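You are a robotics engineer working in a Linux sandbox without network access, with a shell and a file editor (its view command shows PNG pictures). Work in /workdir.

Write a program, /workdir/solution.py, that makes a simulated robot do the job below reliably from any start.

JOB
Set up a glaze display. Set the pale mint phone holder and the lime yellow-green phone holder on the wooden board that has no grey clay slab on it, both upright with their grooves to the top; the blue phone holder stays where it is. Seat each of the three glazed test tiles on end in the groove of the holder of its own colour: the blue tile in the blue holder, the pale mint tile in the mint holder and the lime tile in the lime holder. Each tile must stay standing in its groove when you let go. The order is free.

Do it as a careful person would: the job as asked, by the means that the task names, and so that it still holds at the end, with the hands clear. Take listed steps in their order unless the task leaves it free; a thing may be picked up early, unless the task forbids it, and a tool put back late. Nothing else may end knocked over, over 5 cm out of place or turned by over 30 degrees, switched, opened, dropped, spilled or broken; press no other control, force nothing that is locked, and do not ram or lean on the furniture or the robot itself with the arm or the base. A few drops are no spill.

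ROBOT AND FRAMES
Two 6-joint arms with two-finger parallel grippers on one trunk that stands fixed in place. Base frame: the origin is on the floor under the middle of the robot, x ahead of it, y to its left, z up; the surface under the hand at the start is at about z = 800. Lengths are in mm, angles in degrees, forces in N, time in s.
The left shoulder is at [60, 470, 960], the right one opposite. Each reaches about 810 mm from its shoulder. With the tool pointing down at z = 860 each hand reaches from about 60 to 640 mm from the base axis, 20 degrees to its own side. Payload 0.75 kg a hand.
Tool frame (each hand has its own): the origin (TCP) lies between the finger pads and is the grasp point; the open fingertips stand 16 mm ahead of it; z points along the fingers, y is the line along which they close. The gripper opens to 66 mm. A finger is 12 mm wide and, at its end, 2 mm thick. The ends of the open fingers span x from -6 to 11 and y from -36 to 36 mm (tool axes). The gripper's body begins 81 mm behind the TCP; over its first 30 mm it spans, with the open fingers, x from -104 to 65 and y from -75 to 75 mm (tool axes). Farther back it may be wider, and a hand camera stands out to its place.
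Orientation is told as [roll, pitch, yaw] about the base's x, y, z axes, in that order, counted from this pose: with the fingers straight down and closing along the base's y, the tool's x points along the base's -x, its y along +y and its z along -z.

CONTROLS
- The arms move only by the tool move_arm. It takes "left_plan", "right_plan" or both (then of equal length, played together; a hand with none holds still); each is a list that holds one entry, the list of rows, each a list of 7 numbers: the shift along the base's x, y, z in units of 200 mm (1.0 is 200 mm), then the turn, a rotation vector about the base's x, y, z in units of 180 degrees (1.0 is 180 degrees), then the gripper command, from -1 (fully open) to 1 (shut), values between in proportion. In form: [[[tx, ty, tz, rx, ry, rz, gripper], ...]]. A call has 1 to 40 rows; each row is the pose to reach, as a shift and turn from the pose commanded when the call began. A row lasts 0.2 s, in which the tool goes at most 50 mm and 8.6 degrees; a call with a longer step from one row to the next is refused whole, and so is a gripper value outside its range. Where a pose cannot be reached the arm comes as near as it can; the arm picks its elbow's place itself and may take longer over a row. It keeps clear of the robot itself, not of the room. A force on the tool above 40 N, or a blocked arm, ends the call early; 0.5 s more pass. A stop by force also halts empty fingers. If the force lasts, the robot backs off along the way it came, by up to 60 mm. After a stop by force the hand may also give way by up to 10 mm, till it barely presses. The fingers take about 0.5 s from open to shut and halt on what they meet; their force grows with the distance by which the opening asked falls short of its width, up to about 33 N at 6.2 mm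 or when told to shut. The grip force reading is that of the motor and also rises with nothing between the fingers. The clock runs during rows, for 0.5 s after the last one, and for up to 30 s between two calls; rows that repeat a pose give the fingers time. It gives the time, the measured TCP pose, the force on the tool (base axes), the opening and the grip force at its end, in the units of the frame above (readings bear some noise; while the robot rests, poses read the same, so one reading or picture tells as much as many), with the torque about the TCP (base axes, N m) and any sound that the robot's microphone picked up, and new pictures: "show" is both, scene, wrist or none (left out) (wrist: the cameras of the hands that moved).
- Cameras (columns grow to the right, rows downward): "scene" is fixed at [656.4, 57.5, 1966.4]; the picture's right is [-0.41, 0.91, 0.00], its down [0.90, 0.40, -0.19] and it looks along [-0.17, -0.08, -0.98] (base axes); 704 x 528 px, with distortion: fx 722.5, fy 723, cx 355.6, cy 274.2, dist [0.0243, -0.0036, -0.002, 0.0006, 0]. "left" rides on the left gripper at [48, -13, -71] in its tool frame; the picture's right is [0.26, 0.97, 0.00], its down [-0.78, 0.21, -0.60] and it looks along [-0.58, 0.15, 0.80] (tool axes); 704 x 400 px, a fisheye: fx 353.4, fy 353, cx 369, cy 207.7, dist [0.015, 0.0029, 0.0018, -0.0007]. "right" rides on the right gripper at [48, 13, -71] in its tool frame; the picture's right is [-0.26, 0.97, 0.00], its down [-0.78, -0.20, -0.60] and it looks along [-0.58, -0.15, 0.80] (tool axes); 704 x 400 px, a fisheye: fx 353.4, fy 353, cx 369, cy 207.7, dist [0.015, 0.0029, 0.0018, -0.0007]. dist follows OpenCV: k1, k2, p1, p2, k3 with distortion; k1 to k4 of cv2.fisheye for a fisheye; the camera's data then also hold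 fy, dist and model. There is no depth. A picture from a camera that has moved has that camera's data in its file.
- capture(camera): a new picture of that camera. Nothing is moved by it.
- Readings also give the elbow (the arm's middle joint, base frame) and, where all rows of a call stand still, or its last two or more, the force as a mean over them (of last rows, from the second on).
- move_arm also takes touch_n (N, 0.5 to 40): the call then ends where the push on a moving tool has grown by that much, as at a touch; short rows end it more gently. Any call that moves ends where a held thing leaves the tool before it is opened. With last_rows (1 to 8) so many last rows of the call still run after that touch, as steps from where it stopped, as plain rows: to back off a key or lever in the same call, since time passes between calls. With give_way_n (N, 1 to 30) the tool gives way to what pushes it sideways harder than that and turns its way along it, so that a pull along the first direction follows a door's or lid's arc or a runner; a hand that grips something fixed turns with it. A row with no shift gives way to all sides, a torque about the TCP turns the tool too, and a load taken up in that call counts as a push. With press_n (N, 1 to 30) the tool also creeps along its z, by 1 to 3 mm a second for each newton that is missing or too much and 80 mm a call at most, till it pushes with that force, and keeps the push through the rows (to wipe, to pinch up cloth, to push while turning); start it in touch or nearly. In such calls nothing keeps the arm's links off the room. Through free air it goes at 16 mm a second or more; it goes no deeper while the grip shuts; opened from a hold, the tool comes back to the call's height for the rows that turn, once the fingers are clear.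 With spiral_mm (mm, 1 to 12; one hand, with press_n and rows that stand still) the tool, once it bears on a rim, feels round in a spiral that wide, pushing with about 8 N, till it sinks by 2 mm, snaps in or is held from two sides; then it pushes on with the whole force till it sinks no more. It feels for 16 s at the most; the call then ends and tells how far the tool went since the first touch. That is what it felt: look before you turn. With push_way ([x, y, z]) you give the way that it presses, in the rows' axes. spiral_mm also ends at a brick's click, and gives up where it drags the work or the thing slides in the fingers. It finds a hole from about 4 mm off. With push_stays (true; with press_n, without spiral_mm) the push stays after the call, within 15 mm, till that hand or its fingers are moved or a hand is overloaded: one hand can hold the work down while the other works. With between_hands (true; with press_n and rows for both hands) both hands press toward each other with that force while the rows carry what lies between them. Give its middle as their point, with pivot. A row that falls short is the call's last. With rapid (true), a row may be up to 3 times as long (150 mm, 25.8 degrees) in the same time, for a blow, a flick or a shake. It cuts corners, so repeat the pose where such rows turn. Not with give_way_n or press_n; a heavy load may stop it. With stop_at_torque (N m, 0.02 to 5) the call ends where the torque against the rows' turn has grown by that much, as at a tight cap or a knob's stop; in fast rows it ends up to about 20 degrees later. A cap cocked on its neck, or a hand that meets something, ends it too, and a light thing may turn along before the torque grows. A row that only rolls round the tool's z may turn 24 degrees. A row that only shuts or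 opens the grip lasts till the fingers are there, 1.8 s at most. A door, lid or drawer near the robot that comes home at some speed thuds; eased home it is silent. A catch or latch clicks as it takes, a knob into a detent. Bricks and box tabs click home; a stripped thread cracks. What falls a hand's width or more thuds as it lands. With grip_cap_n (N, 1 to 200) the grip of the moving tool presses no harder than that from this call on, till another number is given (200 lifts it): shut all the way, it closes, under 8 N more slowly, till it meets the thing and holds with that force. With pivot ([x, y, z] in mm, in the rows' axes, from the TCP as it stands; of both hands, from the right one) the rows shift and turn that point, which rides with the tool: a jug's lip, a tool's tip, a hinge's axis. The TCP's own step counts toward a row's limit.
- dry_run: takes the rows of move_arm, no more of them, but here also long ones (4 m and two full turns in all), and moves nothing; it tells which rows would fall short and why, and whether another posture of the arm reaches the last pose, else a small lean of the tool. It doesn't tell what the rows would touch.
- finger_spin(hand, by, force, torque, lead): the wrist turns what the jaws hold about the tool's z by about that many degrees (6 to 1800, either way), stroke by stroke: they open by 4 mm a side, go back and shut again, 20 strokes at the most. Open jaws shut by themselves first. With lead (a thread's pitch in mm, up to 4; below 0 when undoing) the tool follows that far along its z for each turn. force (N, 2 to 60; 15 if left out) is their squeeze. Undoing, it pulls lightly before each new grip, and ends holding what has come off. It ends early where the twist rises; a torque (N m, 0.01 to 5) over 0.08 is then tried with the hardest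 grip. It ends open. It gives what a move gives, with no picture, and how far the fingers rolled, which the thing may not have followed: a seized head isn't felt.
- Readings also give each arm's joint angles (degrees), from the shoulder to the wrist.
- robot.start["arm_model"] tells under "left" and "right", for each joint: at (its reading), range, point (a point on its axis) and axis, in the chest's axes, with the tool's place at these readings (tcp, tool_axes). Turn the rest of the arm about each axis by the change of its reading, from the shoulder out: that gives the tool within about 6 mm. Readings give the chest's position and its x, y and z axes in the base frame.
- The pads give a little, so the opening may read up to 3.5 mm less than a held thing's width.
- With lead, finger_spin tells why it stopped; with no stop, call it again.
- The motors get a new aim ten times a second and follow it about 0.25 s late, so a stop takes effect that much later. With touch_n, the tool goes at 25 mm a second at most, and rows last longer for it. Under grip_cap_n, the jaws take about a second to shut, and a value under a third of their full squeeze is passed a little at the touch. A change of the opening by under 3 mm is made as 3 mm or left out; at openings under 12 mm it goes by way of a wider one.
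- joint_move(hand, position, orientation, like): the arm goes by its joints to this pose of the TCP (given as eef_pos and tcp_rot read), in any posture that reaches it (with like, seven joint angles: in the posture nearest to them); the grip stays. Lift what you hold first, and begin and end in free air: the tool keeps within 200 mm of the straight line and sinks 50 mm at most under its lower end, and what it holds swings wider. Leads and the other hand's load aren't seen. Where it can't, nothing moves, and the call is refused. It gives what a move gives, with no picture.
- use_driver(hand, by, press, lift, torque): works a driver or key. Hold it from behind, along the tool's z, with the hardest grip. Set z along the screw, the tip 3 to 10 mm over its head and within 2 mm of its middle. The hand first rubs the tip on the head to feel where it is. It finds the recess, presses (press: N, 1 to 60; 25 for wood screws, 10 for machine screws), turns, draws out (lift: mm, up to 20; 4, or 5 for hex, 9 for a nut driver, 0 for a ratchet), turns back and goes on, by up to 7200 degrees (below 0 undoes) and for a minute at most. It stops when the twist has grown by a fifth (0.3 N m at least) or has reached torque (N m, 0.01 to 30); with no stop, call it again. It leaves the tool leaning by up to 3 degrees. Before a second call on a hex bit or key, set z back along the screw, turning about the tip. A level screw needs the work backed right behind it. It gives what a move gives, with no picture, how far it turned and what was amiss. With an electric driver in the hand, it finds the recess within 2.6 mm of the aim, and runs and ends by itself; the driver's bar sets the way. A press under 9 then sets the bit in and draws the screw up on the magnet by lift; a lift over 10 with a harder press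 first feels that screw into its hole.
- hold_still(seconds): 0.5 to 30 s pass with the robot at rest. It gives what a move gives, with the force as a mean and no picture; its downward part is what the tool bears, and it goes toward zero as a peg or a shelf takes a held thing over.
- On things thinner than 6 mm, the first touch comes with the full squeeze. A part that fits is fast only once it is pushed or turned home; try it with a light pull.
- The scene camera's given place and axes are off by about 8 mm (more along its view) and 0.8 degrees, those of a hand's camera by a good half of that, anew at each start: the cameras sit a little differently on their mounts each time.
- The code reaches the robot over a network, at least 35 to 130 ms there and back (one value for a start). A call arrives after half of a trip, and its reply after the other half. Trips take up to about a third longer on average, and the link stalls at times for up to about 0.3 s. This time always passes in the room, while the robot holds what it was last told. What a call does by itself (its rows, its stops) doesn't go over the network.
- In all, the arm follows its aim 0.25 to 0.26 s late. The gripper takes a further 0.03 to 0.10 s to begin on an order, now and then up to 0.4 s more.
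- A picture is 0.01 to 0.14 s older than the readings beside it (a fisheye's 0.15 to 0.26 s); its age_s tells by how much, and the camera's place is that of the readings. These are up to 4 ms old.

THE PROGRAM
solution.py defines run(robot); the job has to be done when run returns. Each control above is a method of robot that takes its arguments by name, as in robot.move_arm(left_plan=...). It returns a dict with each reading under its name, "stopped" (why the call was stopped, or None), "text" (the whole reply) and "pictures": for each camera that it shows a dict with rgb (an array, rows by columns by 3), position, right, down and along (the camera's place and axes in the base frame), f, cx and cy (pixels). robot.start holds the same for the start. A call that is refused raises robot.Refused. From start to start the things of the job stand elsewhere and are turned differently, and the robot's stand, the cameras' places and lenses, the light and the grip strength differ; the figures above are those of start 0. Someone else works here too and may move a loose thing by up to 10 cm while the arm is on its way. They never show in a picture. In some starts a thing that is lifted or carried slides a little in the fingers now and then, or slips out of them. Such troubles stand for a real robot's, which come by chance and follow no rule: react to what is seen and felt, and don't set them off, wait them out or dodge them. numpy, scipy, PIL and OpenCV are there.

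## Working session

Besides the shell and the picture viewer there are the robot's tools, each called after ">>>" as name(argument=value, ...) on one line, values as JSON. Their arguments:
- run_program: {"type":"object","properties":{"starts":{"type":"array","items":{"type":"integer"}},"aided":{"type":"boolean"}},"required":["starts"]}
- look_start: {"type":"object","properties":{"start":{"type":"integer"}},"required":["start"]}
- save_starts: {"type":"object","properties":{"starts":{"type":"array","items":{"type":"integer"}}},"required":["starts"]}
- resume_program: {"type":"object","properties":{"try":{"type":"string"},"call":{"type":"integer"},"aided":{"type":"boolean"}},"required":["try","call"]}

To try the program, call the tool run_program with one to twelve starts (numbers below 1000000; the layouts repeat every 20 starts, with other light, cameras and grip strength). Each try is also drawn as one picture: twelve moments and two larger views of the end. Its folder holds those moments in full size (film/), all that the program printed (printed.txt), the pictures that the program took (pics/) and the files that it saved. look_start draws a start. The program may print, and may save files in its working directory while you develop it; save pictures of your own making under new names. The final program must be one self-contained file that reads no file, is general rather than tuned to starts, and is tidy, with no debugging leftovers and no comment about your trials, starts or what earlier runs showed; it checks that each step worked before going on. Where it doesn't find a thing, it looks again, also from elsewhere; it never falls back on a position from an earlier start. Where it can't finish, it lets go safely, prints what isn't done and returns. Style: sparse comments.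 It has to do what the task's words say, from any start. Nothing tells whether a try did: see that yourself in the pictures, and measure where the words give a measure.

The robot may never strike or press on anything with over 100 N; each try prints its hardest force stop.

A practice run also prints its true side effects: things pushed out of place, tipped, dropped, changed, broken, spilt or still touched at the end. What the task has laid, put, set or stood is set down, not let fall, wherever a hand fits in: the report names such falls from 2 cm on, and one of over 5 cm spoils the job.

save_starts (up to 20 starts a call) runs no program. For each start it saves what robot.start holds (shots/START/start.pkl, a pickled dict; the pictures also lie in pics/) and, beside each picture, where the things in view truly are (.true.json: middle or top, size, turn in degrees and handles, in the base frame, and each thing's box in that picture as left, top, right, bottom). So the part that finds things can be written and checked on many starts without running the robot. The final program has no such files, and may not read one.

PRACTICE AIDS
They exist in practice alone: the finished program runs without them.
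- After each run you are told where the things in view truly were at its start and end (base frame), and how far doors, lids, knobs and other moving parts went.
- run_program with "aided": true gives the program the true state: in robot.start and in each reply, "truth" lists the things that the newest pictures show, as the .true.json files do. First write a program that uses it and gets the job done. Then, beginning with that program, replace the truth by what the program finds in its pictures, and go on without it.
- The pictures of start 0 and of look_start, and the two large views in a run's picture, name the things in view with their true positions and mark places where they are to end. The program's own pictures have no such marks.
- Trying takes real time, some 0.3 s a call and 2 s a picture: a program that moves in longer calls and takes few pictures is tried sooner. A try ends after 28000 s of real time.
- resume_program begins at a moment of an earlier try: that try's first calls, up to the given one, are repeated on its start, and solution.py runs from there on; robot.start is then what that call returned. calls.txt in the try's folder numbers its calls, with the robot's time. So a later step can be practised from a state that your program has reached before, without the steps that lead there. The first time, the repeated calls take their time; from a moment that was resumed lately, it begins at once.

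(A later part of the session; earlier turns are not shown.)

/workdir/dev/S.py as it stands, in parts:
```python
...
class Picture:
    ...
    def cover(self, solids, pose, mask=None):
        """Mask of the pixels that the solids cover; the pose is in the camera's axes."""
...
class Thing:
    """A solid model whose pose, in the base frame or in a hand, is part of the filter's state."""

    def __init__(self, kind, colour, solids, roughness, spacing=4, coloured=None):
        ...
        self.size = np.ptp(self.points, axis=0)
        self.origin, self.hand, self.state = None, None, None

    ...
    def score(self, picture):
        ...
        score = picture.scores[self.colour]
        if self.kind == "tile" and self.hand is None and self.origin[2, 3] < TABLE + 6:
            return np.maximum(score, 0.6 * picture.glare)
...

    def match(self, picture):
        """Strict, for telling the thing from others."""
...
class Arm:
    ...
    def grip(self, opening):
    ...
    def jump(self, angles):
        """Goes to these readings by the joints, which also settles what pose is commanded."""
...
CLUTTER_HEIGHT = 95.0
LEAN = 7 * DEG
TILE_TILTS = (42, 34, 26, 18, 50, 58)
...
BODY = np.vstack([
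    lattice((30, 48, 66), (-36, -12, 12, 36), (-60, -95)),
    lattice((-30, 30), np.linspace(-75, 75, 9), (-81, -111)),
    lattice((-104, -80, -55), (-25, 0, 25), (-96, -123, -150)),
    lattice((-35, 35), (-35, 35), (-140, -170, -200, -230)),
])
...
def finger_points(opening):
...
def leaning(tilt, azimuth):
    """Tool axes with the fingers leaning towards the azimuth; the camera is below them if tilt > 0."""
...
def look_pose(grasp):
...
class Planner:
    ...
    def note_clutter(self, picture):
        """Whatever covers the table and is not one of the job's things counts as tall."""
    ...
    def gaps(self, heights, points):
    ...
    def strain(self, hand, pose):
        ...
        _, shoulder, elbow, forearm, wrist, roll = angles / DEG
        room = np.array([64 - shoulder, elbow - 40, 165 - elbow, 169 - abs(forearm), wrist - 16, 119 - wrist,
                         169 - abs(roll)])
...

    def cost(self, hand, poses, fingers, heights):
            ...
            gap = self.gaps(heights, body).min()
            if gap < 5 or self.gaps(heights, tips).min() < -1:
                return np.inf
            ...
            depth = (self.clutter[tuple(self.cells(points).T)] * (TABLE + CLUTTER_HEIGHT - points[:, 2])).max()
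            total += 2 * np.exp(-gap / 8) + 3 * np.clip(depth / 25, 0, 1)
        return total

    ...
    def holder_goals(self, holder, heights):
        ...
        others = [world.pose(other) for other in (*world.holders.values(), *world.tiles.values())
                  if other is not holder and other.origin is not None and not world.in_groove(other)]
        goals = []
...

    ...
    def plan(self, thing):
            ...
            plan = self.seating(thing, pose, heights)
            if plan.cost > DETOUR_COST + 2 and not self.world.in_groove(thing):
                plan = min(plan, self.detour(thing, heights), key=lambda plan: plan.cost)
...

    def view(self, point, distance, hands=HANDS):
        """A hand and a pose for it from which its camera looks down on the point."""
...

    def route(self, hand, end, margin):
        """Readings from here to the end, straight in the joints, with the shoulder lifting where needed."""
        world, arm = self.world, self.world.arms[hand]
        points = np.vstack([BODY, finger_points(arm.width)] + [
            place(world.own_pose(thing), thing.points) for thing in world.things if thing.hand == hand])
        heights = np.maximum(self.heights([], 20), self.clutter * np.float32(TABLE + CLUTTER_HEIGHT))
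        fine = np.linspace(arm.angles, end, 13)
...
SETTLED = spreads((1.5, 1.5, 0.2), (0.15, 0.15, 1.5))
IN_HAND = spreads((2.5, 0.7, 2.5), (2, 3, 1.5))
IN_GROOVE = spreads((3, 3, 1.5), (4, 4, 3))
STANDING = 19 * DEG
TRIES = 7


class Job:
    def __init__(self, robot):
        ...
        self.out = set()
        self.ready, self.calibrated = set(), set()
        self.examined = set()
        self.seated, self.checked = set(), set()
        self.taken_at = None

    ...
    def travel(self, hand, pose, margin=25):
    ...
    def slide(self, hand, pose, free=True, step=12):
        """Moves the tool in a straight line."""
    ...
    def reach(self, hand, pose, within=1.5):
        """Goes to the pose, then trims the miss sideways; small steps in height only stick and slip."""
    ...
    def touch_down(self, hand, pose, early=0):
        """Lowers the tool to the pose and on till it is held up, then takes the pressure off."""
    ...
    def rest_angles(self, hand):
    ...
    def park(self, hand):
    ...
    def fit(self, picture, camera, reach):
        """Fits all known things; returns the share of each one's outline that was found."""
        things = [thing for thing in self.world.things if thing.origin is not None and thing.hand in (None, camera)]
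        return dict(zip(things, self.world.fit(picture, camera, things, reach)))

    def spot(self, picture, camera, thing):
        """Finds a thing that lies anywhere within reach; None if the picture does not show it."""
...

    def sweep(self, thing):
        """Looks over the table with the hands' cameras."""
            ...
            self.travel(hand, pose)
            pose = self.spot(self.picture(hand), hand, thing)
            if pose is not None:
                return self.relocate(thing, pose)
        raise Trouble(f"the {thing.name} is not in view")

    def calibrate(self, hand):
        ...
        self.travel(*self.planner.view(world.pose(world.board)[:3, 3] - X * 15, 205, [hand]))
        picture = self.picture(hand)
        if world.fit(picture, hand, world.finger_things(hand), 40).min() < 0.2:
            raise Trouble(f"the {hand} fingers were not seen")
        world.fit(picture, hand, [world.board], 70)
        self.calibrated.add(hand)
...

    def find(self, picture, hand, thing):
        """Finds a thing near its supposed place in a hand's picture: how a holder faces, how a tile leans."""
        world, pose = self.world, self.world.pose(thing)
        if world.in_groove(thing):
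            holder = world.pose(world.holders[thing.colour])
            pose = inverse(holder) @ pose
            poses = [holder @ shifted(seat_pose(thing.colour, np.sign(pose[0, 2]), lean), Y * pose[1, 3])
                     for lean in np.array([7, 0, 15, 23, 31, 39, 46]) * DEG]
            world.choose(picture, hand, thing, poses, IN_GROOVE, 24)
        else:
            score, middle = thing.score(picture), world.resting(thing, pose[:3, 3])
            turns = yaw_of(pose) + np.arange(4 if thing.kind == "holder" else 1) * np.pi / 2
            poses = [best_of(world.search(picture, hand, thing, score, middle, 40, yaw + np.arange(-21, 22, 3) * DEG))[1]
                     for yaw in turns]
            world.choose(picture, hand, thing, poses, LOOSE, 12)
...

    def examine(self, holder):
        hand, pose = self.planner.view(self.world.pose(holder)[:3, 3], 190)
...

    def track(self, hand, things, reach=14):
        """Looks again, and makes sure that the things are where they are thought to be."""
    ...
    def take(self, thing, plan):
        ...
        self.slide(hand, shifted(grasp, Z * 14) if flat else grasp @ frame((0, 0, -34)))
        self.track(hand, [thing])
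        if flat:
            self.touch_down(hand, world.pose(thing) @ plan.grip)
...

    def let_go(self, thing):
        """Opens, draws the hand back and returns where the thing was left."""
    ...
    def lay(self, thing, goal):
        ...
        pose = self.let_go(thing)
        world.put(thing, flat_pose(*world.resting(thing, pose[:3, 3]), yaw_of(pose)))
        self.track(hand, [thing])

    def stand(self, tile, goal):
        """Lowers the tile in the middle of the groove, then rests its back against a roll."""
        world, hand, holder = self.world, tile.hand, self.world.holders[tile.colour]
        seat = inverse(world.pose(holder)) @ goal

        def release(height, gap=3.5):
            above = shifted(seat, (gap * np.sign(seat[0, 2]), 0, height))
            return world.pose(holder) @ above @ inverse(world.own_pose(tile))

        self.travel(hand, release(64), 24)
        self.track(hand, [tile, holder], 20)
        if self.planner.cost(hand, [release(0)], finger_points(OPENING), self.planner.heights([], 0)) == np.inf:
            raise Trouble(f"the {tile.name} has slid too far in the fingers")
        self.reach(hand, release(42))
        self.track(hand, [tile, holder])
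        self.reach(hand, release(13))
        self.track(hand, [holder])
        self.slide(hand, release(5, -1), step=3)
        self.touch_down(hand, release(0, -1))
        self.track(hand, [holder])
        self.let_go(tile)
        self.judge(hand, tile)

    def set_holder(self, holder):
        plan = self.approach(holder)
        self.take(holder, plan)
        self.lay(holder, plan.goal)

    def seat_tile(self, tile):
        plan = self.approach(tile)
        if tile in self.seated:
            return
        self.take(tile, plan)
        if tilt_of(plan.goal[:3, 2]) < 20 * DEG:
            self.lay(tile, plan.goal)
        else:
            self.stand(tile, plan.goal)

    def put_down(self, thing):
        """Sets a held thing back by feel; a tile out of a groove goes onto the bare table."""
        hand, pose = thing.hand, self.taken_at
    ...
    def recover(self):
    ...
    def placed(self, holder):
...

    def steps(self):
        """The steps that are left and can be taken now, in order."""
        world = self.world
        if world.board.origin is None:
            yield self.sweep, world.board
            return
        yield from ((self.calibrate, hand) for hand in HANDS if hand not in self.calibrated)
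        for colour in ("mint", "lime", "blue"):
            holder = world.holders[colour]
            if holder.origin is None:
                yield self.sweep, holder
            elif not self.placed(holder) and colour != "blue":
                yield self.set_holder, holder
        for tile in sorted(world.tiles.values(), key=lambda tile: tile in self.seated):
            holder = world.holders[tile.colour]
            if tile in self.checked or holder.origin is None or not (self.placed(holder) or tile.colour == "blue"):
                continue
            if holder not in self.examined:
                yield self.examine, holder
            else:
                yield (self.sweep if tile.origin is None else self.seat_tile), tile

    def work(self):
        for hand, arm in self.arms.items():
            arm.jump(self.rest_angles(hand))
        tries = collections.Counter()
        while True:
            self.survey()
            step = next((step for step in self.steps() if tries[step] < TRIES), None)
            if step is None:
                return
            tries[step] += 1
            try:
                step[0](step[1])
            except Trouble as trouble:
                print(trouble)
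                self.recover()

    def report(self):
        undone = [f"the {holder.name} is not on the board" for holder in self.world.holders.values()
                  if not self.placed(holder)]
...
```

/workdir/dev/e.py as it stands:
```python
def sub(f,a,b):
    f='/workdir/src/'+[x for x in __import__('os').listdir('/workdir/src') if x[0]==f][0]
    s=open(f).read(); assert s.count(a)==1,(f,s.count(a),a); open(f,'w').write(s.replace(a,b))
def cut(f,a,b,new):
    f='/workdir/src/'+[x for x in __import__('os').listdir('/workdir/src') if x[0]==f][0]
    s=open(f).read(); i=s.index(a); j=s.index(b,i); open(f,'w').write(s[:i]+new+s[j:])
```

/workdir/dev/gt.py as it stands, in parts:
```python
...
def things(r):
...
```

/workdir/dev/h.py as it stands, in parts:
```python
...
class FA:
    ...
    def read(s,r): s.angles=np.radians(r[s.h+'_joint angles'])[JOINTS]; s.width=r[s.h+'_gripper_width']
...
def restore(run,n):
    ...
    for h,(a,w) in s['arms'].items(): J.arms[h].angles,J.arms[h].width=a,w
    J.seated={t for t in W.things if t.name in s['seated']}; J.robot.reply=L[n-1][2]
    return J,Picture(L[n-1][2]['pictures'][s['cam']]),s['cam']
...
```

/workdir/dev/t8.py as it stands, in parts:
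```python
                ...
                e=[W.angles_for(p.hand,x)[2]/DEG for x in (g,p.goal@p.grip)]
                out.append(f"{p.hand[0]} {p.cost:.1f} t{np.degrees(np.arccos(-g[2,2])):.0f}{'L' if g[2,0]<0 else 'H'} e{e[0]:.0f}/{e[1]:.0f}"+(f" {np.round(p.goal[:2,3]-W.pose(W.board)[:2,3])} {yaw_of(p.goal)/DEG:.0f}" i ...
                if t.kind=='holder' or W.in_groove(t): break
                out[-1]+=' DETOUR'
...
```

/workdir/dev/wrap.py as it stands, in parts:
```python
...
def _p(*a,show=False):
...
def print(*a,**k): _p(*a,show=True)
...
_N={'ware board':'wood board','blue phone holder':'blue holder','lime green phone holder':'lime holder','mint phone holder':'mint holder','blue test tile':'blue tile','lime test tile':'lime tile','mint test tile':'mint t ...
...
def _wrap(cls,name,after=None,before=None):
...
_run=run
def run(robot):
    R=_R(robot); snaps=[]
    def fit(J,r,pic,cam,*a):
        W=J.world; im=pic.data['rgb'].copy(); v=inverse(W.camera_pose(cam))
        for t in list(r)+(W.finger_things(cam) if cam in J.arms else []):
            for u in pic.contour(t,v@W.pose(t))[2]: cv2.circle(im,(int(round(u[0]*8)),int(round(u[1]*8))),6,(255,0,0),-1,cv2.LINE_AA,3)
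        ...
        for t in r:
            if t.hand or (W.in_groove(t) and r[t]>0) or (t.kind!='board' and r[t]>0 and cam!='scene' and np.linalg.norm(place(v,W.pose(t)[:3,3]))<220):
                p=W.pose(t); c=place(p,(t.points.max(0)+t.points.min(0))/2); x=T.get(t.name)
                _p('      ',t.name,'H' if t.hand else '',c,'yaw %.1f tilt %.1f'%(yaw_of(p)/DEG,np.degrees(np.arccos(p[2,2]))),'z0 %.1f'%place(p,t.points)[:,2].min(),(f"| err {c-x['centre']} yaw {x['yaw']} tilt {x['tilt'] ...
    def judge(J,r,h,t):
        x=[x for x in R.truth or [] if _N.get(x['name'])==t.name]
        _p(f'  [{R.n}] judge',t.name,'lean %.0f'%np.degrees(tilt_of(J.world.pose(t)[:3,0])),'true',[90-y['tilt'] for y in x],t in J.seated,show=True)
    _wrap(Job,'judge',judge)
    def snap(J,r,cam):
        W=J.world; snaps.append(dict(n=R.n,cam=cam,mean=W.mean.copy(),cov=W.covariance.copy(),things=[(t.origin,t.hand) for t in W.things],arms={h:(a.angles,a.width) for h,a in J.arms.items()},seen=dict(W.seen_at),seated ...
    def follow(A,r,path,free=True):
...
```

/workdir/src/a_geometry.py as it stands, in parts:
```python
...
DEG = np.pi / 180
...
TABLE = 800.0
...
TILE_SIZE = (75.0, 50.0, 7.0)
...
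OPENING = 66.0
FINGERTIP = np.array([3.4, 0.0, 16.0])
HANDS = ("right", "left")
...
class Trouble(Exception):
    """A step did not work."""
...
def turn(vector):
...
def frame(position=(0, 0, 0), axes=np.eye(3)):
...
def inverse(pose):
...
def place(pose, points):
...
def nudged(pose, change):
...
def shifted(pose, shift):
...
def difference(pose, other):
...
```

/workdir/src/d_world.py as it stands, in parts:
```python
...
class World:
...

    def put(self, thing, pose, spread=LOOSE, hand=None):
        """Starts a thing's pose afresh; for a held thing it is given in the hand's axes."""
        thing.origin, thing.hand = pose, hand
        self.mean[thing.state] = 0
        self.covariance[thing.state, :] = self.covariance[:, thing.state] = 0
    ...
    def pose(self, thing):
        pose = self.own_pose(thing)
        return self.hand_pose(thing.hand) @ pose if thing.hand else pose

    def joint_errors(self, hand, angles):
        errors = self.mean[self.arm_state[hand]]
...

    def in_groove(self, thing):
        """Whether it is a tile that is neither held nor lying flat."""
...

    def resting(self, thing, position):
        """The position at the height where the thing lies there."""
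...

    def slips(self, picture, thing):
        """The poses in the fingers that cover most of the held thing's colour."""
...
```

View /workdir/view/a.png

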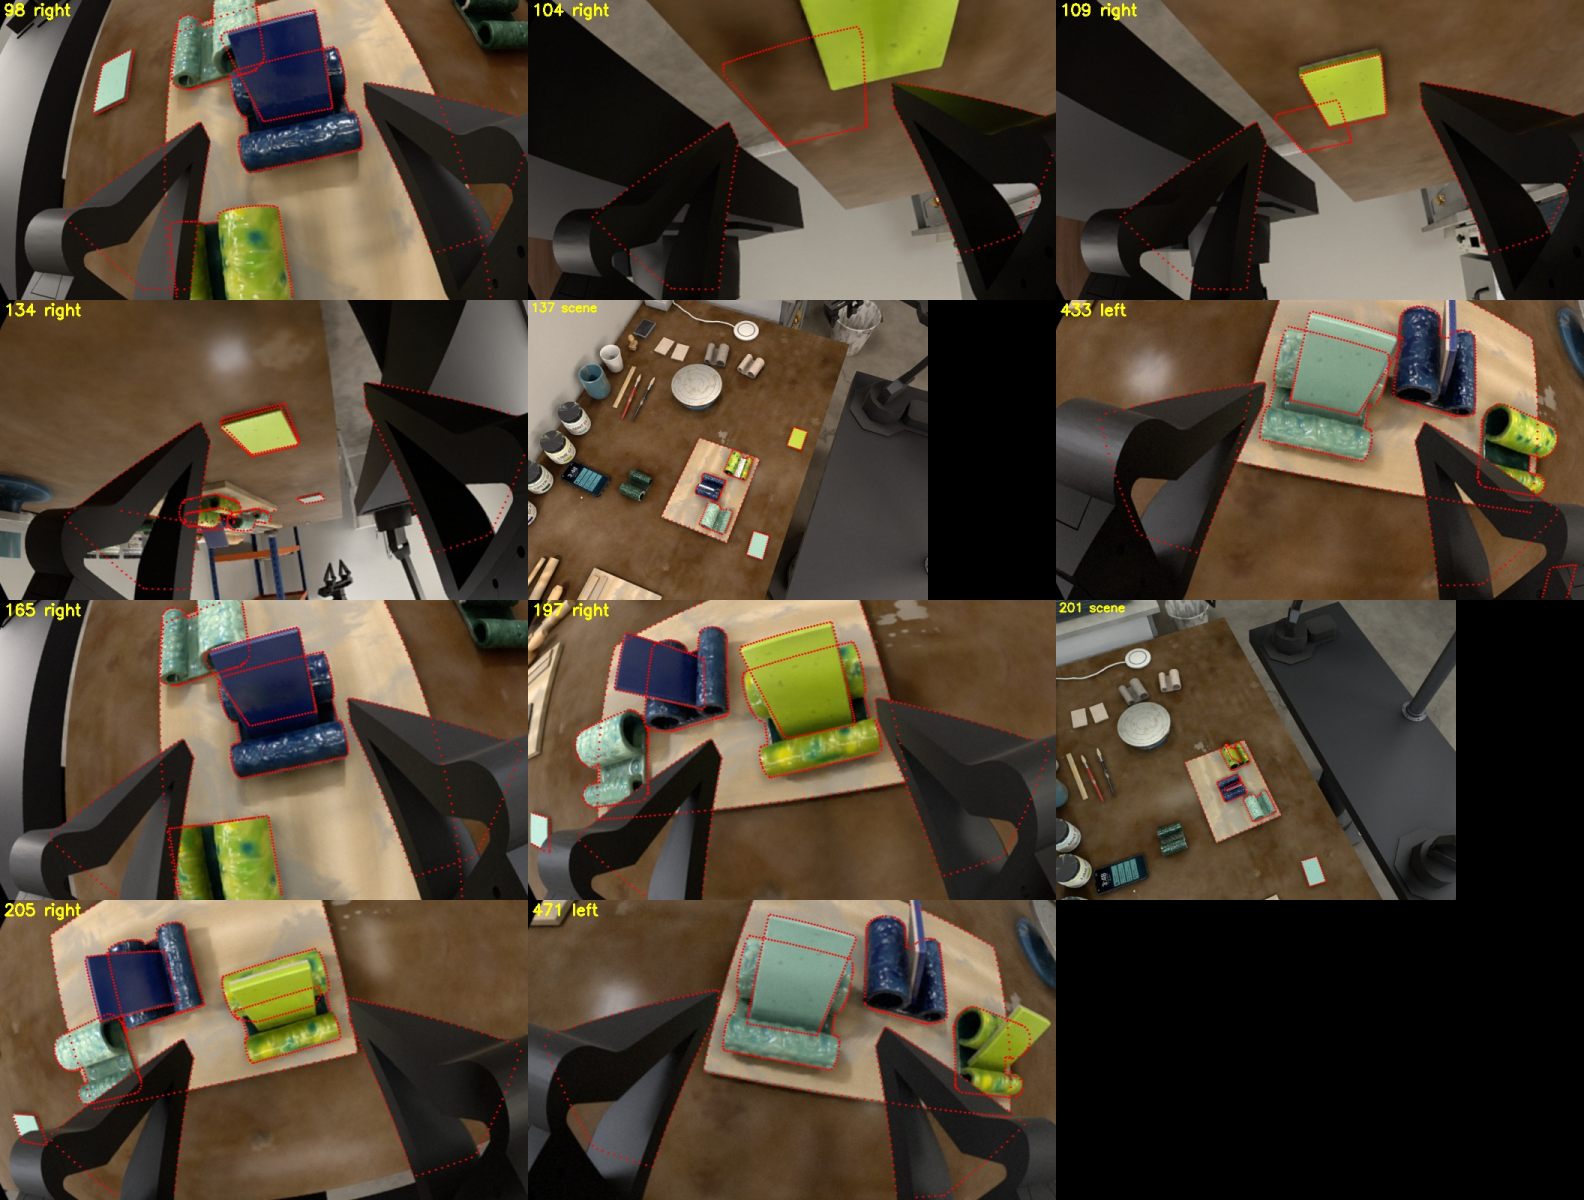

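```bash
cd /workdir/dev && python - <<'E'
from e import *
sub('b','self.origin, self.hand, self.state = None, None, None','self.origin, self.hand, self.groove, self.state = None, None, None, None')
sub('b','''"""A solid model whose pose, in the base frame or in a hand, is part of the filter's state."""''','''"""A solid model with its pose: in the base frame, in a hand, or in the groove of a holder."""''')
sub('b','''        if self.kind == "tile" and self.hand is None and self.origin[2, 3] < TABLE + 6:''','''        if self.kind == "tile" and not (self.hand or self.groove) and self.origin[2, 3] < TABLE + 6:''')
sub('d','''    def put(self, thing, pose, spread=LOOSE, hand=None):
        """Starts a thing's pose afresh; for a held thing it is given in the hand's axes."""
        thing.origin, thing.hand = pose, hand
''','''    def put(self, thing, pose, spread=LOOSE, hand=None, groove=None):
        """Starts a thing's pose afresh; it is given in the axes of the hand or holder, if there is one."""
        thing.origin, thing.hand, thing.groove = pose, hand, groove
''')
sub('d','''        pose = self.own_pose(thing)
        return self.hand_pose''','''        pose = self.own_pose(thing)
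        if thing.groove:
            return self.pose(thing.groove) @ pose
        return self.hand_pose''')
cut('d','    def in_groove','    def resting','')
s=open('/workdir/src/d_world.py').read(); s=s[:s.index('    def slips(')]+'''    def coverage(self, picture, camera, thing, poses):
        """For each pose, the thing's colour score summed over the pixels that it would show in, and their count."""
        visible = (self.hidden(picture, camera, thing) == 0).astype(np.uint8)
        score, view = thing.score(picture).astype(np.float32), inverse(self.camera_pose(camera))
        for pose in poses:
            mask = picture.cover(thing.coloured, view @ pose) & visible
            count = cv2.countNonZero(mask)
            yield cv2.mean(score, mask)[0] * count, count

    def slips(self, picture, thing):
        """The likeliest poses of a thing that has slid in the fingers."""
        poses = [frame(FINGERTIP, turn(Y * angle * DEG)) @ shifted(self.own_pose(thing), (x, 0, z) - FINGERTIP)
                 for x, z, angle in itertools.product(range(-12, 13, 4), range(-8, 21, 4), range(-32, 33, 8))]
        sums = [total for total, _ in self.coverage(picture, thing.hand, thing, self.hand_pose(thing.hand) @ poses)]
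        return [poses[k] for k in np.argsort(sums)[:-5:-1]]
'''
open('/workdir/src/d_world.py','w').write(s)
sub('e','and not world.in_groove(other)]','and not other.groove]')
sub('e','and not self.world.in_groove(thing):','and not thing.groove:')
sub('e','LEAN = 7 * DEG','LEAN = 1 * DEG')
sub('e','elbow - 40, 165','(elbow - 34) * 0.7, 165')
sub('e','if gap < 5 or','if gap < 8 or')
sub('e','2 * np.exp(-gap / 8)','3 * np.exp(-gap / 8)')
cut('e','    def view(','    def route','''    def view(self, point, distance, hands=HANDS, facing=None):
        """A hand and a pose for it from which its camera sees the point from above, or aslant from one side."""
        heading, spread, slants = 0, 25, ((0, -36), (10, -46), (20, -56))
        if facing is not None:
            heading, spread, slants = np.arctan2(-facing[1], -facing[0]), 12, ((48, -62), (48, 12))
        heights, views = self.heights([], 20), []
        for hand, (zenith, tilt), step in itertools.product(hands, np.radians(slants), range(-3, 4)):
            azimuth = heading + step * spread * DEG
            axes = leaning(tilt, azimuth + np.pi * (tilt < 0))
            eye = point + distance * turn(Z * azimuth) @ turn(-Y * zenith) @ Z
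            pose = frame(eye - axes @ (self.world.mounts[hand][:3, 3] * (1, 0, 1)), axes)
            cost = self.cost(hand, [shifted(pose, -Z * 15)], finger_points(OPENING), heights)
            views.append((-cost - zenith - abs(step) / 6 - hands.index(hand) / 2, hand, pose))
        merit, hand, pose = best_of(views)
        if merit == -np.inf:
            raise Trouble("no hand can look there")
        return hand, pose

    def carried(self, hand):
        """Points of a hand and of what it holds, in the tool's axes."""
        world = self.world
        return np.vstack([BODY, finger_points(world.arms[hand].width)] + [
            place(world.own_pose(thing), thing.points) for thing in world.things if thing.hand == hand])

    def cleared(self, hand, pose, margin):
        """The pose, raised till hand and load are clear of everything below."""
        gap = self.gaps(self.heights([], 20), place(pose, self.carried(hand))).min()
        return shifted(pose, Z * max(margin - gap, 0))

''')
sub('e','''        world, arm = self.world, self.world.arms[hand]
        points = np.vstack([BODY, finger_points(arm.width)] + [
            place(world.own_pose(thing), thing.points) for thing in world.things if thing.hand == hand])
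''','''        world, arm, points = self.world, self.world.arms[hand], self.carried(hand)
''')
sub('f','''IN_GROOVE = spreads((3, 3, 1.5), (4, 4, 3))
STANDING = 19 * DEG
TRIES = 7
''','''UPRIGHT, PROPPED = 14 * DEG, 36 * DEG
''')
sub('f','''        self.ready, self.calibrated = set(), set()
        self.examined = set()
        self.seated, self.checked = set(), set()
''','''        self.calibrated, self.examined = set(), set()
        self.leans, self.checked = {}, set()
''')
sub('f','''        things = [thing for thing in self.world.things if thing.origin is not None and thing.hand in (None, camera)]
''','''        things = [thing for thing in self.world.things
                  if thing.origin is not None and thing.hand in (None, camera) and not thing.groove]
''')
cut('f','    def spot(','    def sweep','''    def spot(self, picture, camera, thing, score):
        """Looks for a thing that lies anywhere within reach, and notes it if it has moved."""
        world = self.world
        merit, pose = best_of(world.search(picture, camera, thing, score, np.array([490, 0, TABLE]),
                                           (320, 520), np.arange(-90, 90, 15) * DEG))
        merit, pose = best_of(world.search(picture, camera, thing, score, world.resting(thing, pose[:3, 3]),
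                                           30, yaw_of(pose) + np.arange(-12, 13, 3) * DEG))
        if merit > 0.65 and not self.stays(thing, pose):
            self.relocate(thing, pose)
        return merit > 0.65

    def survey(self):
        """Brings all places up to date from the scene camera, with both arms out of the way."""
        for hand in list(self.out):
            self.park(hand)
        world, picture = self.world, self.picture("scene")
        if not self.spot(picture, "scene", world.board, world.board.match(picture)) and world.board.origin is None:
            return
        missing = [thing for thing in world.things[1:] if not self.spot(picture, "scene", thing, thing.match(picture))]
        board = picture.cover(world.board.solids, inverse(world.camera_pose("scene")) @ world.pose(world.board))
        for tile in missing:
            if tile.kind == "tile" and not tile.groove:
                self.spot(picture, "scene", tile, np.maximum(tile.match(picture), picture.glare) * (board == 0))
        self.fit(picture, "scene", 6)
        self.planner.note_clutter(picture)

    def stays(self, thing, pose):
        if thing.origin is None or thing.groove:
            return False
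        known, period = self.world.pose(thing), np.pi / 2 if thing.kind == "holder" else np.pi
        twist = (yaw_of(pose) - yaw_of(known) + period / 2) % period - period / 2
        return np.linalg.norm(pose[:3, 3] - known[:3, 3]) < 10 and abs(twist) < 14 * DEG

    def relocate(self, thing, pose):
        """Notes that a thing lies elsewhere, or with no pose that it is lost."""
        self.world.put(thing, pose)
        self.examined.discard(thing)
        self.leans.pop(thing, None)
        self.checked.clear()
        tile = self.world.tiles.get(thing.colour)
        if pose is None and tile and tile.groove is thing:
            self.relocate(tile, None)

''')
sub('f','''            pose = self.spot(self.picture(hand), hand, thing)
            if pose is not None:
                return self.relocate(thing, pose)
''','''            picture = self.picture(hand)
            if self.spot(picture, hand, thing, thing.match(picture)):
                return
''')
cut('f','    def find(','    def examine','''    def find(self, picture, hand, thing):
        """Finds a thing near its supposed place in a hand's picture, and which way a holder faces."""
        world, pose = self.world, self.world.pose(thing)
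        score, middle = thing.score(picture), world.resting(thing, pose[:3, 3])
        turns = yaw_of(pose) + np.arange(4 if thing.kind == "holder" else 1) * np.pi / 2
        poses = [best_of(world.search(picture, hand, thing, score, middle, 40, yaw + np.arange(-21, 22, 3) * DEG))[1]
                 for yaw in turns]
        world.choose(picture, hand, thing, poses, LOOSE, 12)
        if self.fit(picture, hand, 20)[thing] < 0.5:
            self.relocate(thing, None)
            raise Trouble(f"the {thing.name} is not where it was")
        self.examined.add(thing)

''')
cut('f','    def track(','    def let_go','''    def track(self, hand, thing, reach=14):
        """Looks again, makes sure that the thing is where it is thought to be, and returns all shares."""
        world, picture = self.world, self.picture(hand)
        if any(other.hand == hand for other in world.things) and self.arms[hand].width < 12:
            raise Trouble(f"the {hand} hand has lost its load")
        world.doubt(thing, IN_HAND if thing.hand else SETTLED)
        shares = self.fit(picture, hand, reach)
        if thing.hand and thing.kind == "tile" and shares[thing] < 0.8:
            world.choose(picture, hand, thing, [world.own_pose(thing)] + world.slips(picture, thing), IN_HAND, 24)
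            shares = self.fit(picture, hand, reach)
        if shares[thing] < 0.4:
            self.examined.discard(thing)
            raise Trouble(f"the {thing.name} is not where it should be")
        return shares

    def judge(self, tile):
        """Looks how a tile stands in its groove, from where its top shows clear of the holder."""
        world, holder = self.world, tile.groove
        side, hands = np.sign(tile.origin[0, 2]), sorted(HANDS, key=lambda hand: hand not in self.out)
        middle = world.pose(holder) @ seat_pose(tile.colour, side, 0)
        hand, pose = self.planner.view(middle[:3, 3] + Z * 30, 190, hands, middle[:3, 2])
        self.travel(hand, pose)
        picture = self.picture(hand)
        world.doubt(holder, SETTLED)
        self.fit(picture, hand, 24)
        states = [(0, gap) for gap in (0, 2, 4, 7, 10)] + [(lean, 0) for lean in (10, 20, 27, 30, 33, 38, 42, 46)]
        poses = [shifted(seat_pose(tile.colour, side, lean * DEG), (side * gap, along, 0))
                 for lean, gap in states for along in range(-16, 17, 2)]
        covers = world.coverage(picture, hand, tile, world.pose(holder) @ poses)
        total, count, pose = best_of((*cover, pose) for cover, pose in zip(covers, poses))
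        self.leans.pop(tile, None)
        if total < max(120, 0.5 * count):
            raise Trouble(f"the {tile.name} was not seen in its groove")
        world.put(tile, pose, groove=holder)
        self.leans[tile] = tilt_of(pose[:3, 0])
        self.checked.add(tile)

    # ---- handling

    def approach(self, thing):
        """Brings a hand before the thing and returns the plan for it."""
        world, plan = self.world, self.planner.plan(thing)
        for _ in range(4):
            hand = plan.hand
            self.travel(hand, look_pose(world.pose(thing) @ plan.grip))
            if thing.groove:
                self.track(hand, thing.groove, 20)
            else:
                self.find(self.picture(hand), hand, thing)
            plan = self.planner.plan(thing)
            miss = difference(look_pose(world.pose(thing) @ plan.grip), world.hand_pose(hand))
            if plan.hand == hand and np.linalg.norm(miss[:3]) < 45 and np.linalg.norm(miss[3:]) < 22 * DEG:
                return plan
        raise Trouble(f"the {thing.name} could not be approached")

    def take(self, thing):
        world, plan = self.world, self.approach(thing)
        hand, arm, groove = plan.hand, self.arms[plan.hand], thing.groove
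        flat = thing.kind == "tile" and not groove
        self.checked.clear()
        self.leans.pop(thing, None)
        arm.opening = plan.opening
        grasp = world.pose(thing) @ plan.grip
        self.slide(hand, shifted(grasp, Z * 14) if flat else grasp @ frame((0, 0, -34)))
        self.track(hand, groove or thing)
        if flat:
            self.touch_down(hand, world.pose(thing) @ plan.grip)
        else:
            self.reach(hand, world.pose(thing) @ plan.grip, 3)
        self.track(hand, groove or thing)
        held = inverse(world.hand_pose(hand)) @ world.pose(thing)
        arm.grip(0)
        if abs(arm.width - (TILE_SIZE[1] if thing.kind == "tile" else plan.opening - 14)) > 6:
            raise Trouble(f"the grip on the {thing.name} is {arm.width:.0f} mm wide")
        # Shutting squares the thing up between the fingers.
        planned = inverse(plan.grip)
        world.put(thing, nudged(planned, difference(held, planned) * (1, 0, 1, 0, 1, 0)), IN_HAND, hand)
        self.taken_at = None if groove else world.hand_pose(hand)
        lengthwise = world.pose(thing)[:3, 0]
        way = lengthwise * np.sign(lengthwise[2]) if groove else Z
        self.slide(hand, shifted(world.hand_pose(hand), way * 24), step=5)
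        if not groove:
            self.track(hand, thing)
        return plan

''')
sub('f','''        self.track(hand, [thing])
        self.touch_down(hand, goal''','''        self.track(hand, thing)
        self.touch_down(hand, goal''')
sub('f','''yaw_of(pose)))
        self.track(hand, [thing])''','''yaw_of(pose)))
        self.track(hand, thing)''')
cut('f','    def stand(','    def put_down','''    def stand(self, tile, goal):
        """Lowers the tile in the middle of the groove and stands it upright, with a roll close behind it."""
        world, planner, hand, holder = self.world, self.planner, tile.hand, self.world.holders[tile.colour]
        seat = inverse(world.pose(holder)) @ goal
        homeward = unit((self.arms[hand].linkage.shoulder - goal[:3, 3]) * (1, 1, 0))

        def release(height, gap=4.5):
            above = shifted(seat, (gap * np.sign(seat[0, 2]), 0, height))
            return world.pose(holder) @ above @ inverse(world.own_pose(tile))

        for _ in range(3):
            # Beside the holder, the whole tile shows against other colours.
            self.travel(hand, planner.cleared(hand, shifted(release(62), homeward * 85), 24), 24)
            self.track(hand, tile)
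            if planner.gaps(planner.heights([], 0), place(release(0), BODY)).min() < 2:
                raise Trouble(f"the {tile.name} has slid too far in the fingers")
            self.travel(hand, release(52), 15)
            self.track(hand, holder, 20)
            self.reach(hand, release(40))
            if self.track(hand, holder)[tile] > 0.5:
                break
        self.reach(hand, release(13))
        self.track(hand, holder)
        self.slide(hand, release(5, GAP), step=3)
        self.touch_down(hand, release(0, GAP))
        self.track(hand, holder)
        self.let_go(tile)
        world.put(tile, seat, groove=holder)
        self.judge(tile)

    def set_holder(self, holder):
        self.lay(holder, self.take(holder).goal)

    def seat_tile(self, tile):
        goal = self.take(tile).goal
        if tilt_of(goal[:3, 2]) < 20 * DEG:
            self.lay(tile, goal)
        else:
            self.stand(tile, goal)

''')
sub('f','UPRIGHT, PROPPED','GAP = 0.5\nUPRIGHT, PROPPED')
cut('f','    def steps(','def run(','''    def steps(self):
        """The steps that are left and can be taken now, in order, each with the number of tries it gets."""
        world = self.world
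        if world.board.origin is None:
            yield self.sweep, world.board, 2
            return
        yield from ((self.calibrate, hand, 3) for hand in HANDS if hand not in self.calibrated)
        for colour in ("mint", "lime", "blue"):
            holder = world.holders[colour]
            if holder.origin is None:
                yield self.sweep, holder, 3
            elif not self.placed(holder) and colour != "blue":
                yield self.set_holder, holder, 8
        for tile in sorted(world.tiles.values(), key=lambda tile: self.leans.get(tile, np.pi) < UPRIGHT):
            holder = world.holders[tile.colour]
            if holder.origin is None or not (self.placed(holder) or tile.colour == "blue"):
                continue
            if holder not in self.examined:
                yield self.examine, holder, 6
            elif tile.origin is None:
                yield self.sweep, tile, 3
            elif not tile.groove:
                yield self.seat_tile, tile, 9
            elif tile in self.leans and self.leans[tile] > UPRIGHT:
                yield self.seat_tile, tile, 4 if self.leans[tile] < PROPPED else 9
            elif tile not in self.checked:
                yield self.judge, tile, 5

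    def work(self):
        for hand, arm in self.arms.items():
            arm.jump(self.rest_angles(hand))
        tries = collections.Counter()
        while True:
            self.survey()
            steps = [(step, subject) for step, subject, most in self.steps() if tries[step, subject] < most]
            if not steps:
                return
            step, subject = steps[0]
            tries[step, subject] += 1
            try:
                step(subject)
            except Trouble as trouble:
                print(trouble)
                self.recover()

    def report(self):
        undone = [f"the {holder.name} is not on the board" for holder in self.world.holders.values()
                  if not self.placed(holder)]
        undone += [f"the {tile.name} does not stand in its groove" for tile in self.world.tiles.values()
                   if self.leans.get(tile, np.pi) > PROPPED]
        print("Not done: " + "; ".join(undone) if undone else "The display is set up.")


''')
s=open('/workdir/dev/wrap.py').read()
s=s.replace("(W.in_groove(t) and r[t]>0) or ","").replace("seated=[t.name for t in J.seated]","grooves=[bool(t.groove) for t in W.things],cmd={h:(a.command,a.learnt.copy(),a.opening) for h,a in J.arms.items()},clutter=np.packbits(J.planner.clutter)")
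i=s.index("    def judge("); j=s.index("    _wrap(Job,'judge'")
s=s[:i]+"""    def judge(J,r,t):
        x=[x for x in R.truth or [] if _N.get(x['name'])==t.name]
        _p(f'  [{R.n}] judge',t.name,'lean %.0f'%np.degrees(J.leans[t]),'at',t.origin[:2,3],'true',[90-y['tilt'] for y in x],show=True)
    def letgo(J,t):
        x=[x for x in R.truth or [] if _N.get(x['name'])==t.name]; y=[x for x in R.truth or [] if _N.get(x['name'])==t.colour+' holder']
        if t.kind=='tile' and x and y and x[0]['tilt']>45:
            W=J.world; p=inverse(W.pose(W.holders[t.colour]))@W.pose(t); q=turn(-Z*y[0]['yaw']*DEG)@(np.array(x[0]['centre'])-y[0]['centre'])
            _p(f'  [{R.n}] release',t.name,'est lean %.1f'%np.degrees(np.arcsin(p[2,2])),'at',p[:3,3],'true lean',90-x[0]['tilt'],'at',q[:2],x[0]['foot_top_z'][0],show=True)
    _wrap(Job,'let_go',before=letgo)
"""+s[j:]
s=s.replace("for t in list(r)+(W","for t in list(r)+[t for t in W.things if t.groove]+(W")
open('/workdir/dev/wrap.py','w').write(s)
s=open('/workdir/dev/h.py').read()
s=s.replace("    J.seated={t for t in W.things if t.name in s['seated']}; J.robot","    for t,g in zip(W.things,s.get('grooves',[])): t.groove=W.holders[t.colour] if g else None\n    J.robot")
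open('/workdir/dev/h.py','w').write(s)
s=open('/workdir/dev/t8.py').read()
s=s.replace("if t.kind=='holder' or W.in_groove(t): break","""if t.kind=='holder': break
                if tilt_of(p.goal[:3,2])>.5:
                    H=W.holders[t.colour]; seat=inverse(W.pose(H))@p.goal; side=np.sign(seat[0,2])
                    W.put(t,seat_pose(t.colour,side,(29 if side>0 else 42)*DEG),groove=H)
                    try: out[-1]+=' re%.1f'%J.planner.plan(t).cost
                    except Trouble: out[-1]+=' reNONE'
                    W.put(t,seat,groove=H)
                    try:
                        h,v=J.planner.view(p.goal[:3,3]+Z*30,190,[p.hand]+[x for x in HANDS if x!=p.hand],p.goal[:3,2]); out[-1]+=f" j{h[0]}{'L' if v[2,0]<0 else 'H'}"+('' if side>0 else ' SMALL')
                    except Trouble: out[-1]+=' jNONE'
                    break""").replace("""+(f" {np.round(p.goal[:2,3]-W.pose(W.board)[:2,3])} {yaw_of(p.goal)/DEG:.0f}" if""","""+(f" {yaw_of(p.goal)/DEG:.0f}" if""")
open('/workdir/dev/t8.py','w').write(s)
E
cd .. && python dev/build.py dev/wrap.py && python dev/t8.py
```

```text
0 4.2 v66 | v65 | l 4.6 t29H e60/65 -180 | r 2.5 t14L e84/81 -180 | r 1.0 t42L e110/74 re2.4 jrH | r 4.1 t12L e117/103 DETOUR | r 0.6 t34L e107/113 re0.4 jrL | l 0.7 t34L e107/89 re0.8 jlH
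1 1.0 v62 | v62 | l 4.3 t28H e72/84 90 | r 3.1 t14L e94/71 180 | r 1.6 t42L e103/63 reNONE jrH | r 1.4 t34L e150/102 re0.5 jrH | l 0.6 t34L e116/101 re0.5 jlH
2 2.6 v62 | v62 | l 2.8 t28H e87/83 180 | r 4.2 t8H e88/68 180 | r 2.1 t34L e112/68 reNONE jrH | r 1.2 t34L e121/102 re0.5 jrH | l 1.1 t42L e132/99 re0.5 jlH
3 1.0 v62 | v62 | l 3.1 t8H e66/68 180 | r 3.7 t8H e62/68 180 | r 2.5 t42L e67/64 reNONE jrH | r 1.0 t42L e137/98 re0.5 jrH | l 1.9 t42L e146/99 re0.5 jlH
4 4.1 v62 | v63 | l 4.2 t28H e65/74 90 | r 5.6 t28H e82/83 180 | l 4.8 t34L e96/49 reNONE jlH SMALL | r 4.7 t12L e139/128 DETOUR | r 0.8 t34L e130/94 re0.8 jrH | l 1.4 t42L e128/85 re0.8 jlH
5 4.9 v53 | v68 | l 5.7 t14L e75/82 180 | r 5.6 t28H e86/58 -90 | l 7.6 t12L e81/89 DETOUR | l 3.8 t42L e100/56 reNONE jlH SMALL | r 0.8 t34L e121/81 re1.3 jrH | l 0.7 t34L e106/106 re0.6 jlH
6 1.0 v62 | v62 | l 3.6 t8L e65/68 180 | r 3.4 t14H e74/73 180 | r 1.4 t42L e118/64 reNONE jrH | r 1.0 t34L e143/101 re0.5 jrH | l 0.6 t34L e124/102 re0.5 jlH
7 0.8 v62 | v63 | l 3.1 t16H e60/66 180 | r 3.6 t29H e86/76 180 | r 3.4 t34L e93/49 reNONE jrH | r 0.7 t34L e121/94 re0.8 jrH | l 0.7 t34L e117/95 re0.8 jlH
8 0.9 v67 | v66 | l 3.2 t28H e97/73 180 | r 3.3 t40H e105/97 180 | r 1.8 t42L e122/74 re2.4 jrH | r 0.7 t34L e133/113 re0.4 jrL | l 0.7 t34L e121/90 re0.8 jlH
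9 3.7 v62 | v62 | l 4.5 t28H e70/84 90 | r 4.0 t14H e105/73 180 | l 5.2 t12L e95/101 DETOUR | r 1.5 t42L e90/63 reNONE jrH | r 3.3 t26L e111/103 re0.5 jrH | l 0.6 t34L e113/101 re0.5 jlH
10 0.8 v67 | v65 | l 6.1 t20L e42/73 180 | r 2.9 t14L e91/81 180 | r 1.8 t34L e98/78 re2.4 jrH | r 1.3 t34L e142/112 re0.4 jrL | l 1.2 t42L e137/86 re0.8 jlH
11 3.5 v62 | v62 | l 5.0 t29H e79/77 90 | r 3.7 t16H e95/80 180 | r 5.4 t12L e130/107 DETOUR | r 1.4 t42L e113/63 reNONE jrH | r 0.8 t34L e140/102 re0.5 jrH | l 1.6 t34L e151/101 re0.5 jlH
12 3.6 v68 | v53 | l 5.6 t16H e58/66 -0 | r 3.4 t16H e83/77 180 | r 5.4 t12L e103/91 DETOUR | r 1.9 t42L e98/56 reNONE jrH | r 0.7 t34L e118/105 re0.6 jrH | l 4.6 t26L e117/82 re5.4 jlH SMALL
13 1.3 v62 | v62 | l 4.5 t14L e65/72 90 | r 3.1 t14H e87/73 -180 | r 1.9 t42L e76/63 reNONE jrH | r 1.0 t34L e103/102 re0.5 jrH | l 0.6 t34L e121/101 re0.5 jlH
14 3.3 v67 | v65 | l 4.3 t28H e87/70 90 | r 2.8 t0H e78/70 180 | r 1.1 t42L e114/74 re2.4 jrH | r 4.2 t12L e123/108 DETOUR | r 0.6 t34L e110/112 re0.4 jrL | l 1.0 t34L e136/94 re0.8 jlH
15 1.3 v62 | v62 | l 2.6 t14H e99/73 180 | r 2.8 t14H e82/73 180 | r 2.6 t34L e70/68 reNONE jrH | r 2.1 t42L e140/98 re0.5 jrH | l 0.9 t34L e97/102 re0.5 jlH
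16 1.0 v62 | v63 | l 3.3 t8L e61/69 180 | r 3.3 t14H e77/73 180 | r 1.8 t42L e73/63 reNONE jrH | r 0.7 t34L e130/101 re0.5 jrH | l 0.8 t34L e129/102 re0.5 jlH
17 4.0 v65 | v67 | l 3.4 t0L e68/72 180 | r 4.4 t14H e75/59 180 | l 6.5 t12L e101/92 DETOUR | r 3.1 t34L e79/55 reNONE jrH | r 2.4 t34L e90/89 re0.8 jrH | l 1.0 t34L e133/113 re0.4 jlL
18 1.1 v62 | v62 | l 5.0 t28H e56/84 90 | r 3.2 t14H e96/73 180 | r 2.2 t42L e114/63 reNONE jrH | r 0.6 t34L e112/102 re0.5 jrH | l 0.6 t34L e121/101 re0.5 jlH
19 0.8 v63 | v63 | l 3.4 t28H e91/69 -180 | r 4.0 t28H e78/74 -90 | r 3.0 t34L e89/48 reNONE jrH | r 2.0 t42L e131/85 re0.8 jrH | l 0.8 t34L e107/95 re0.8 jlH
```

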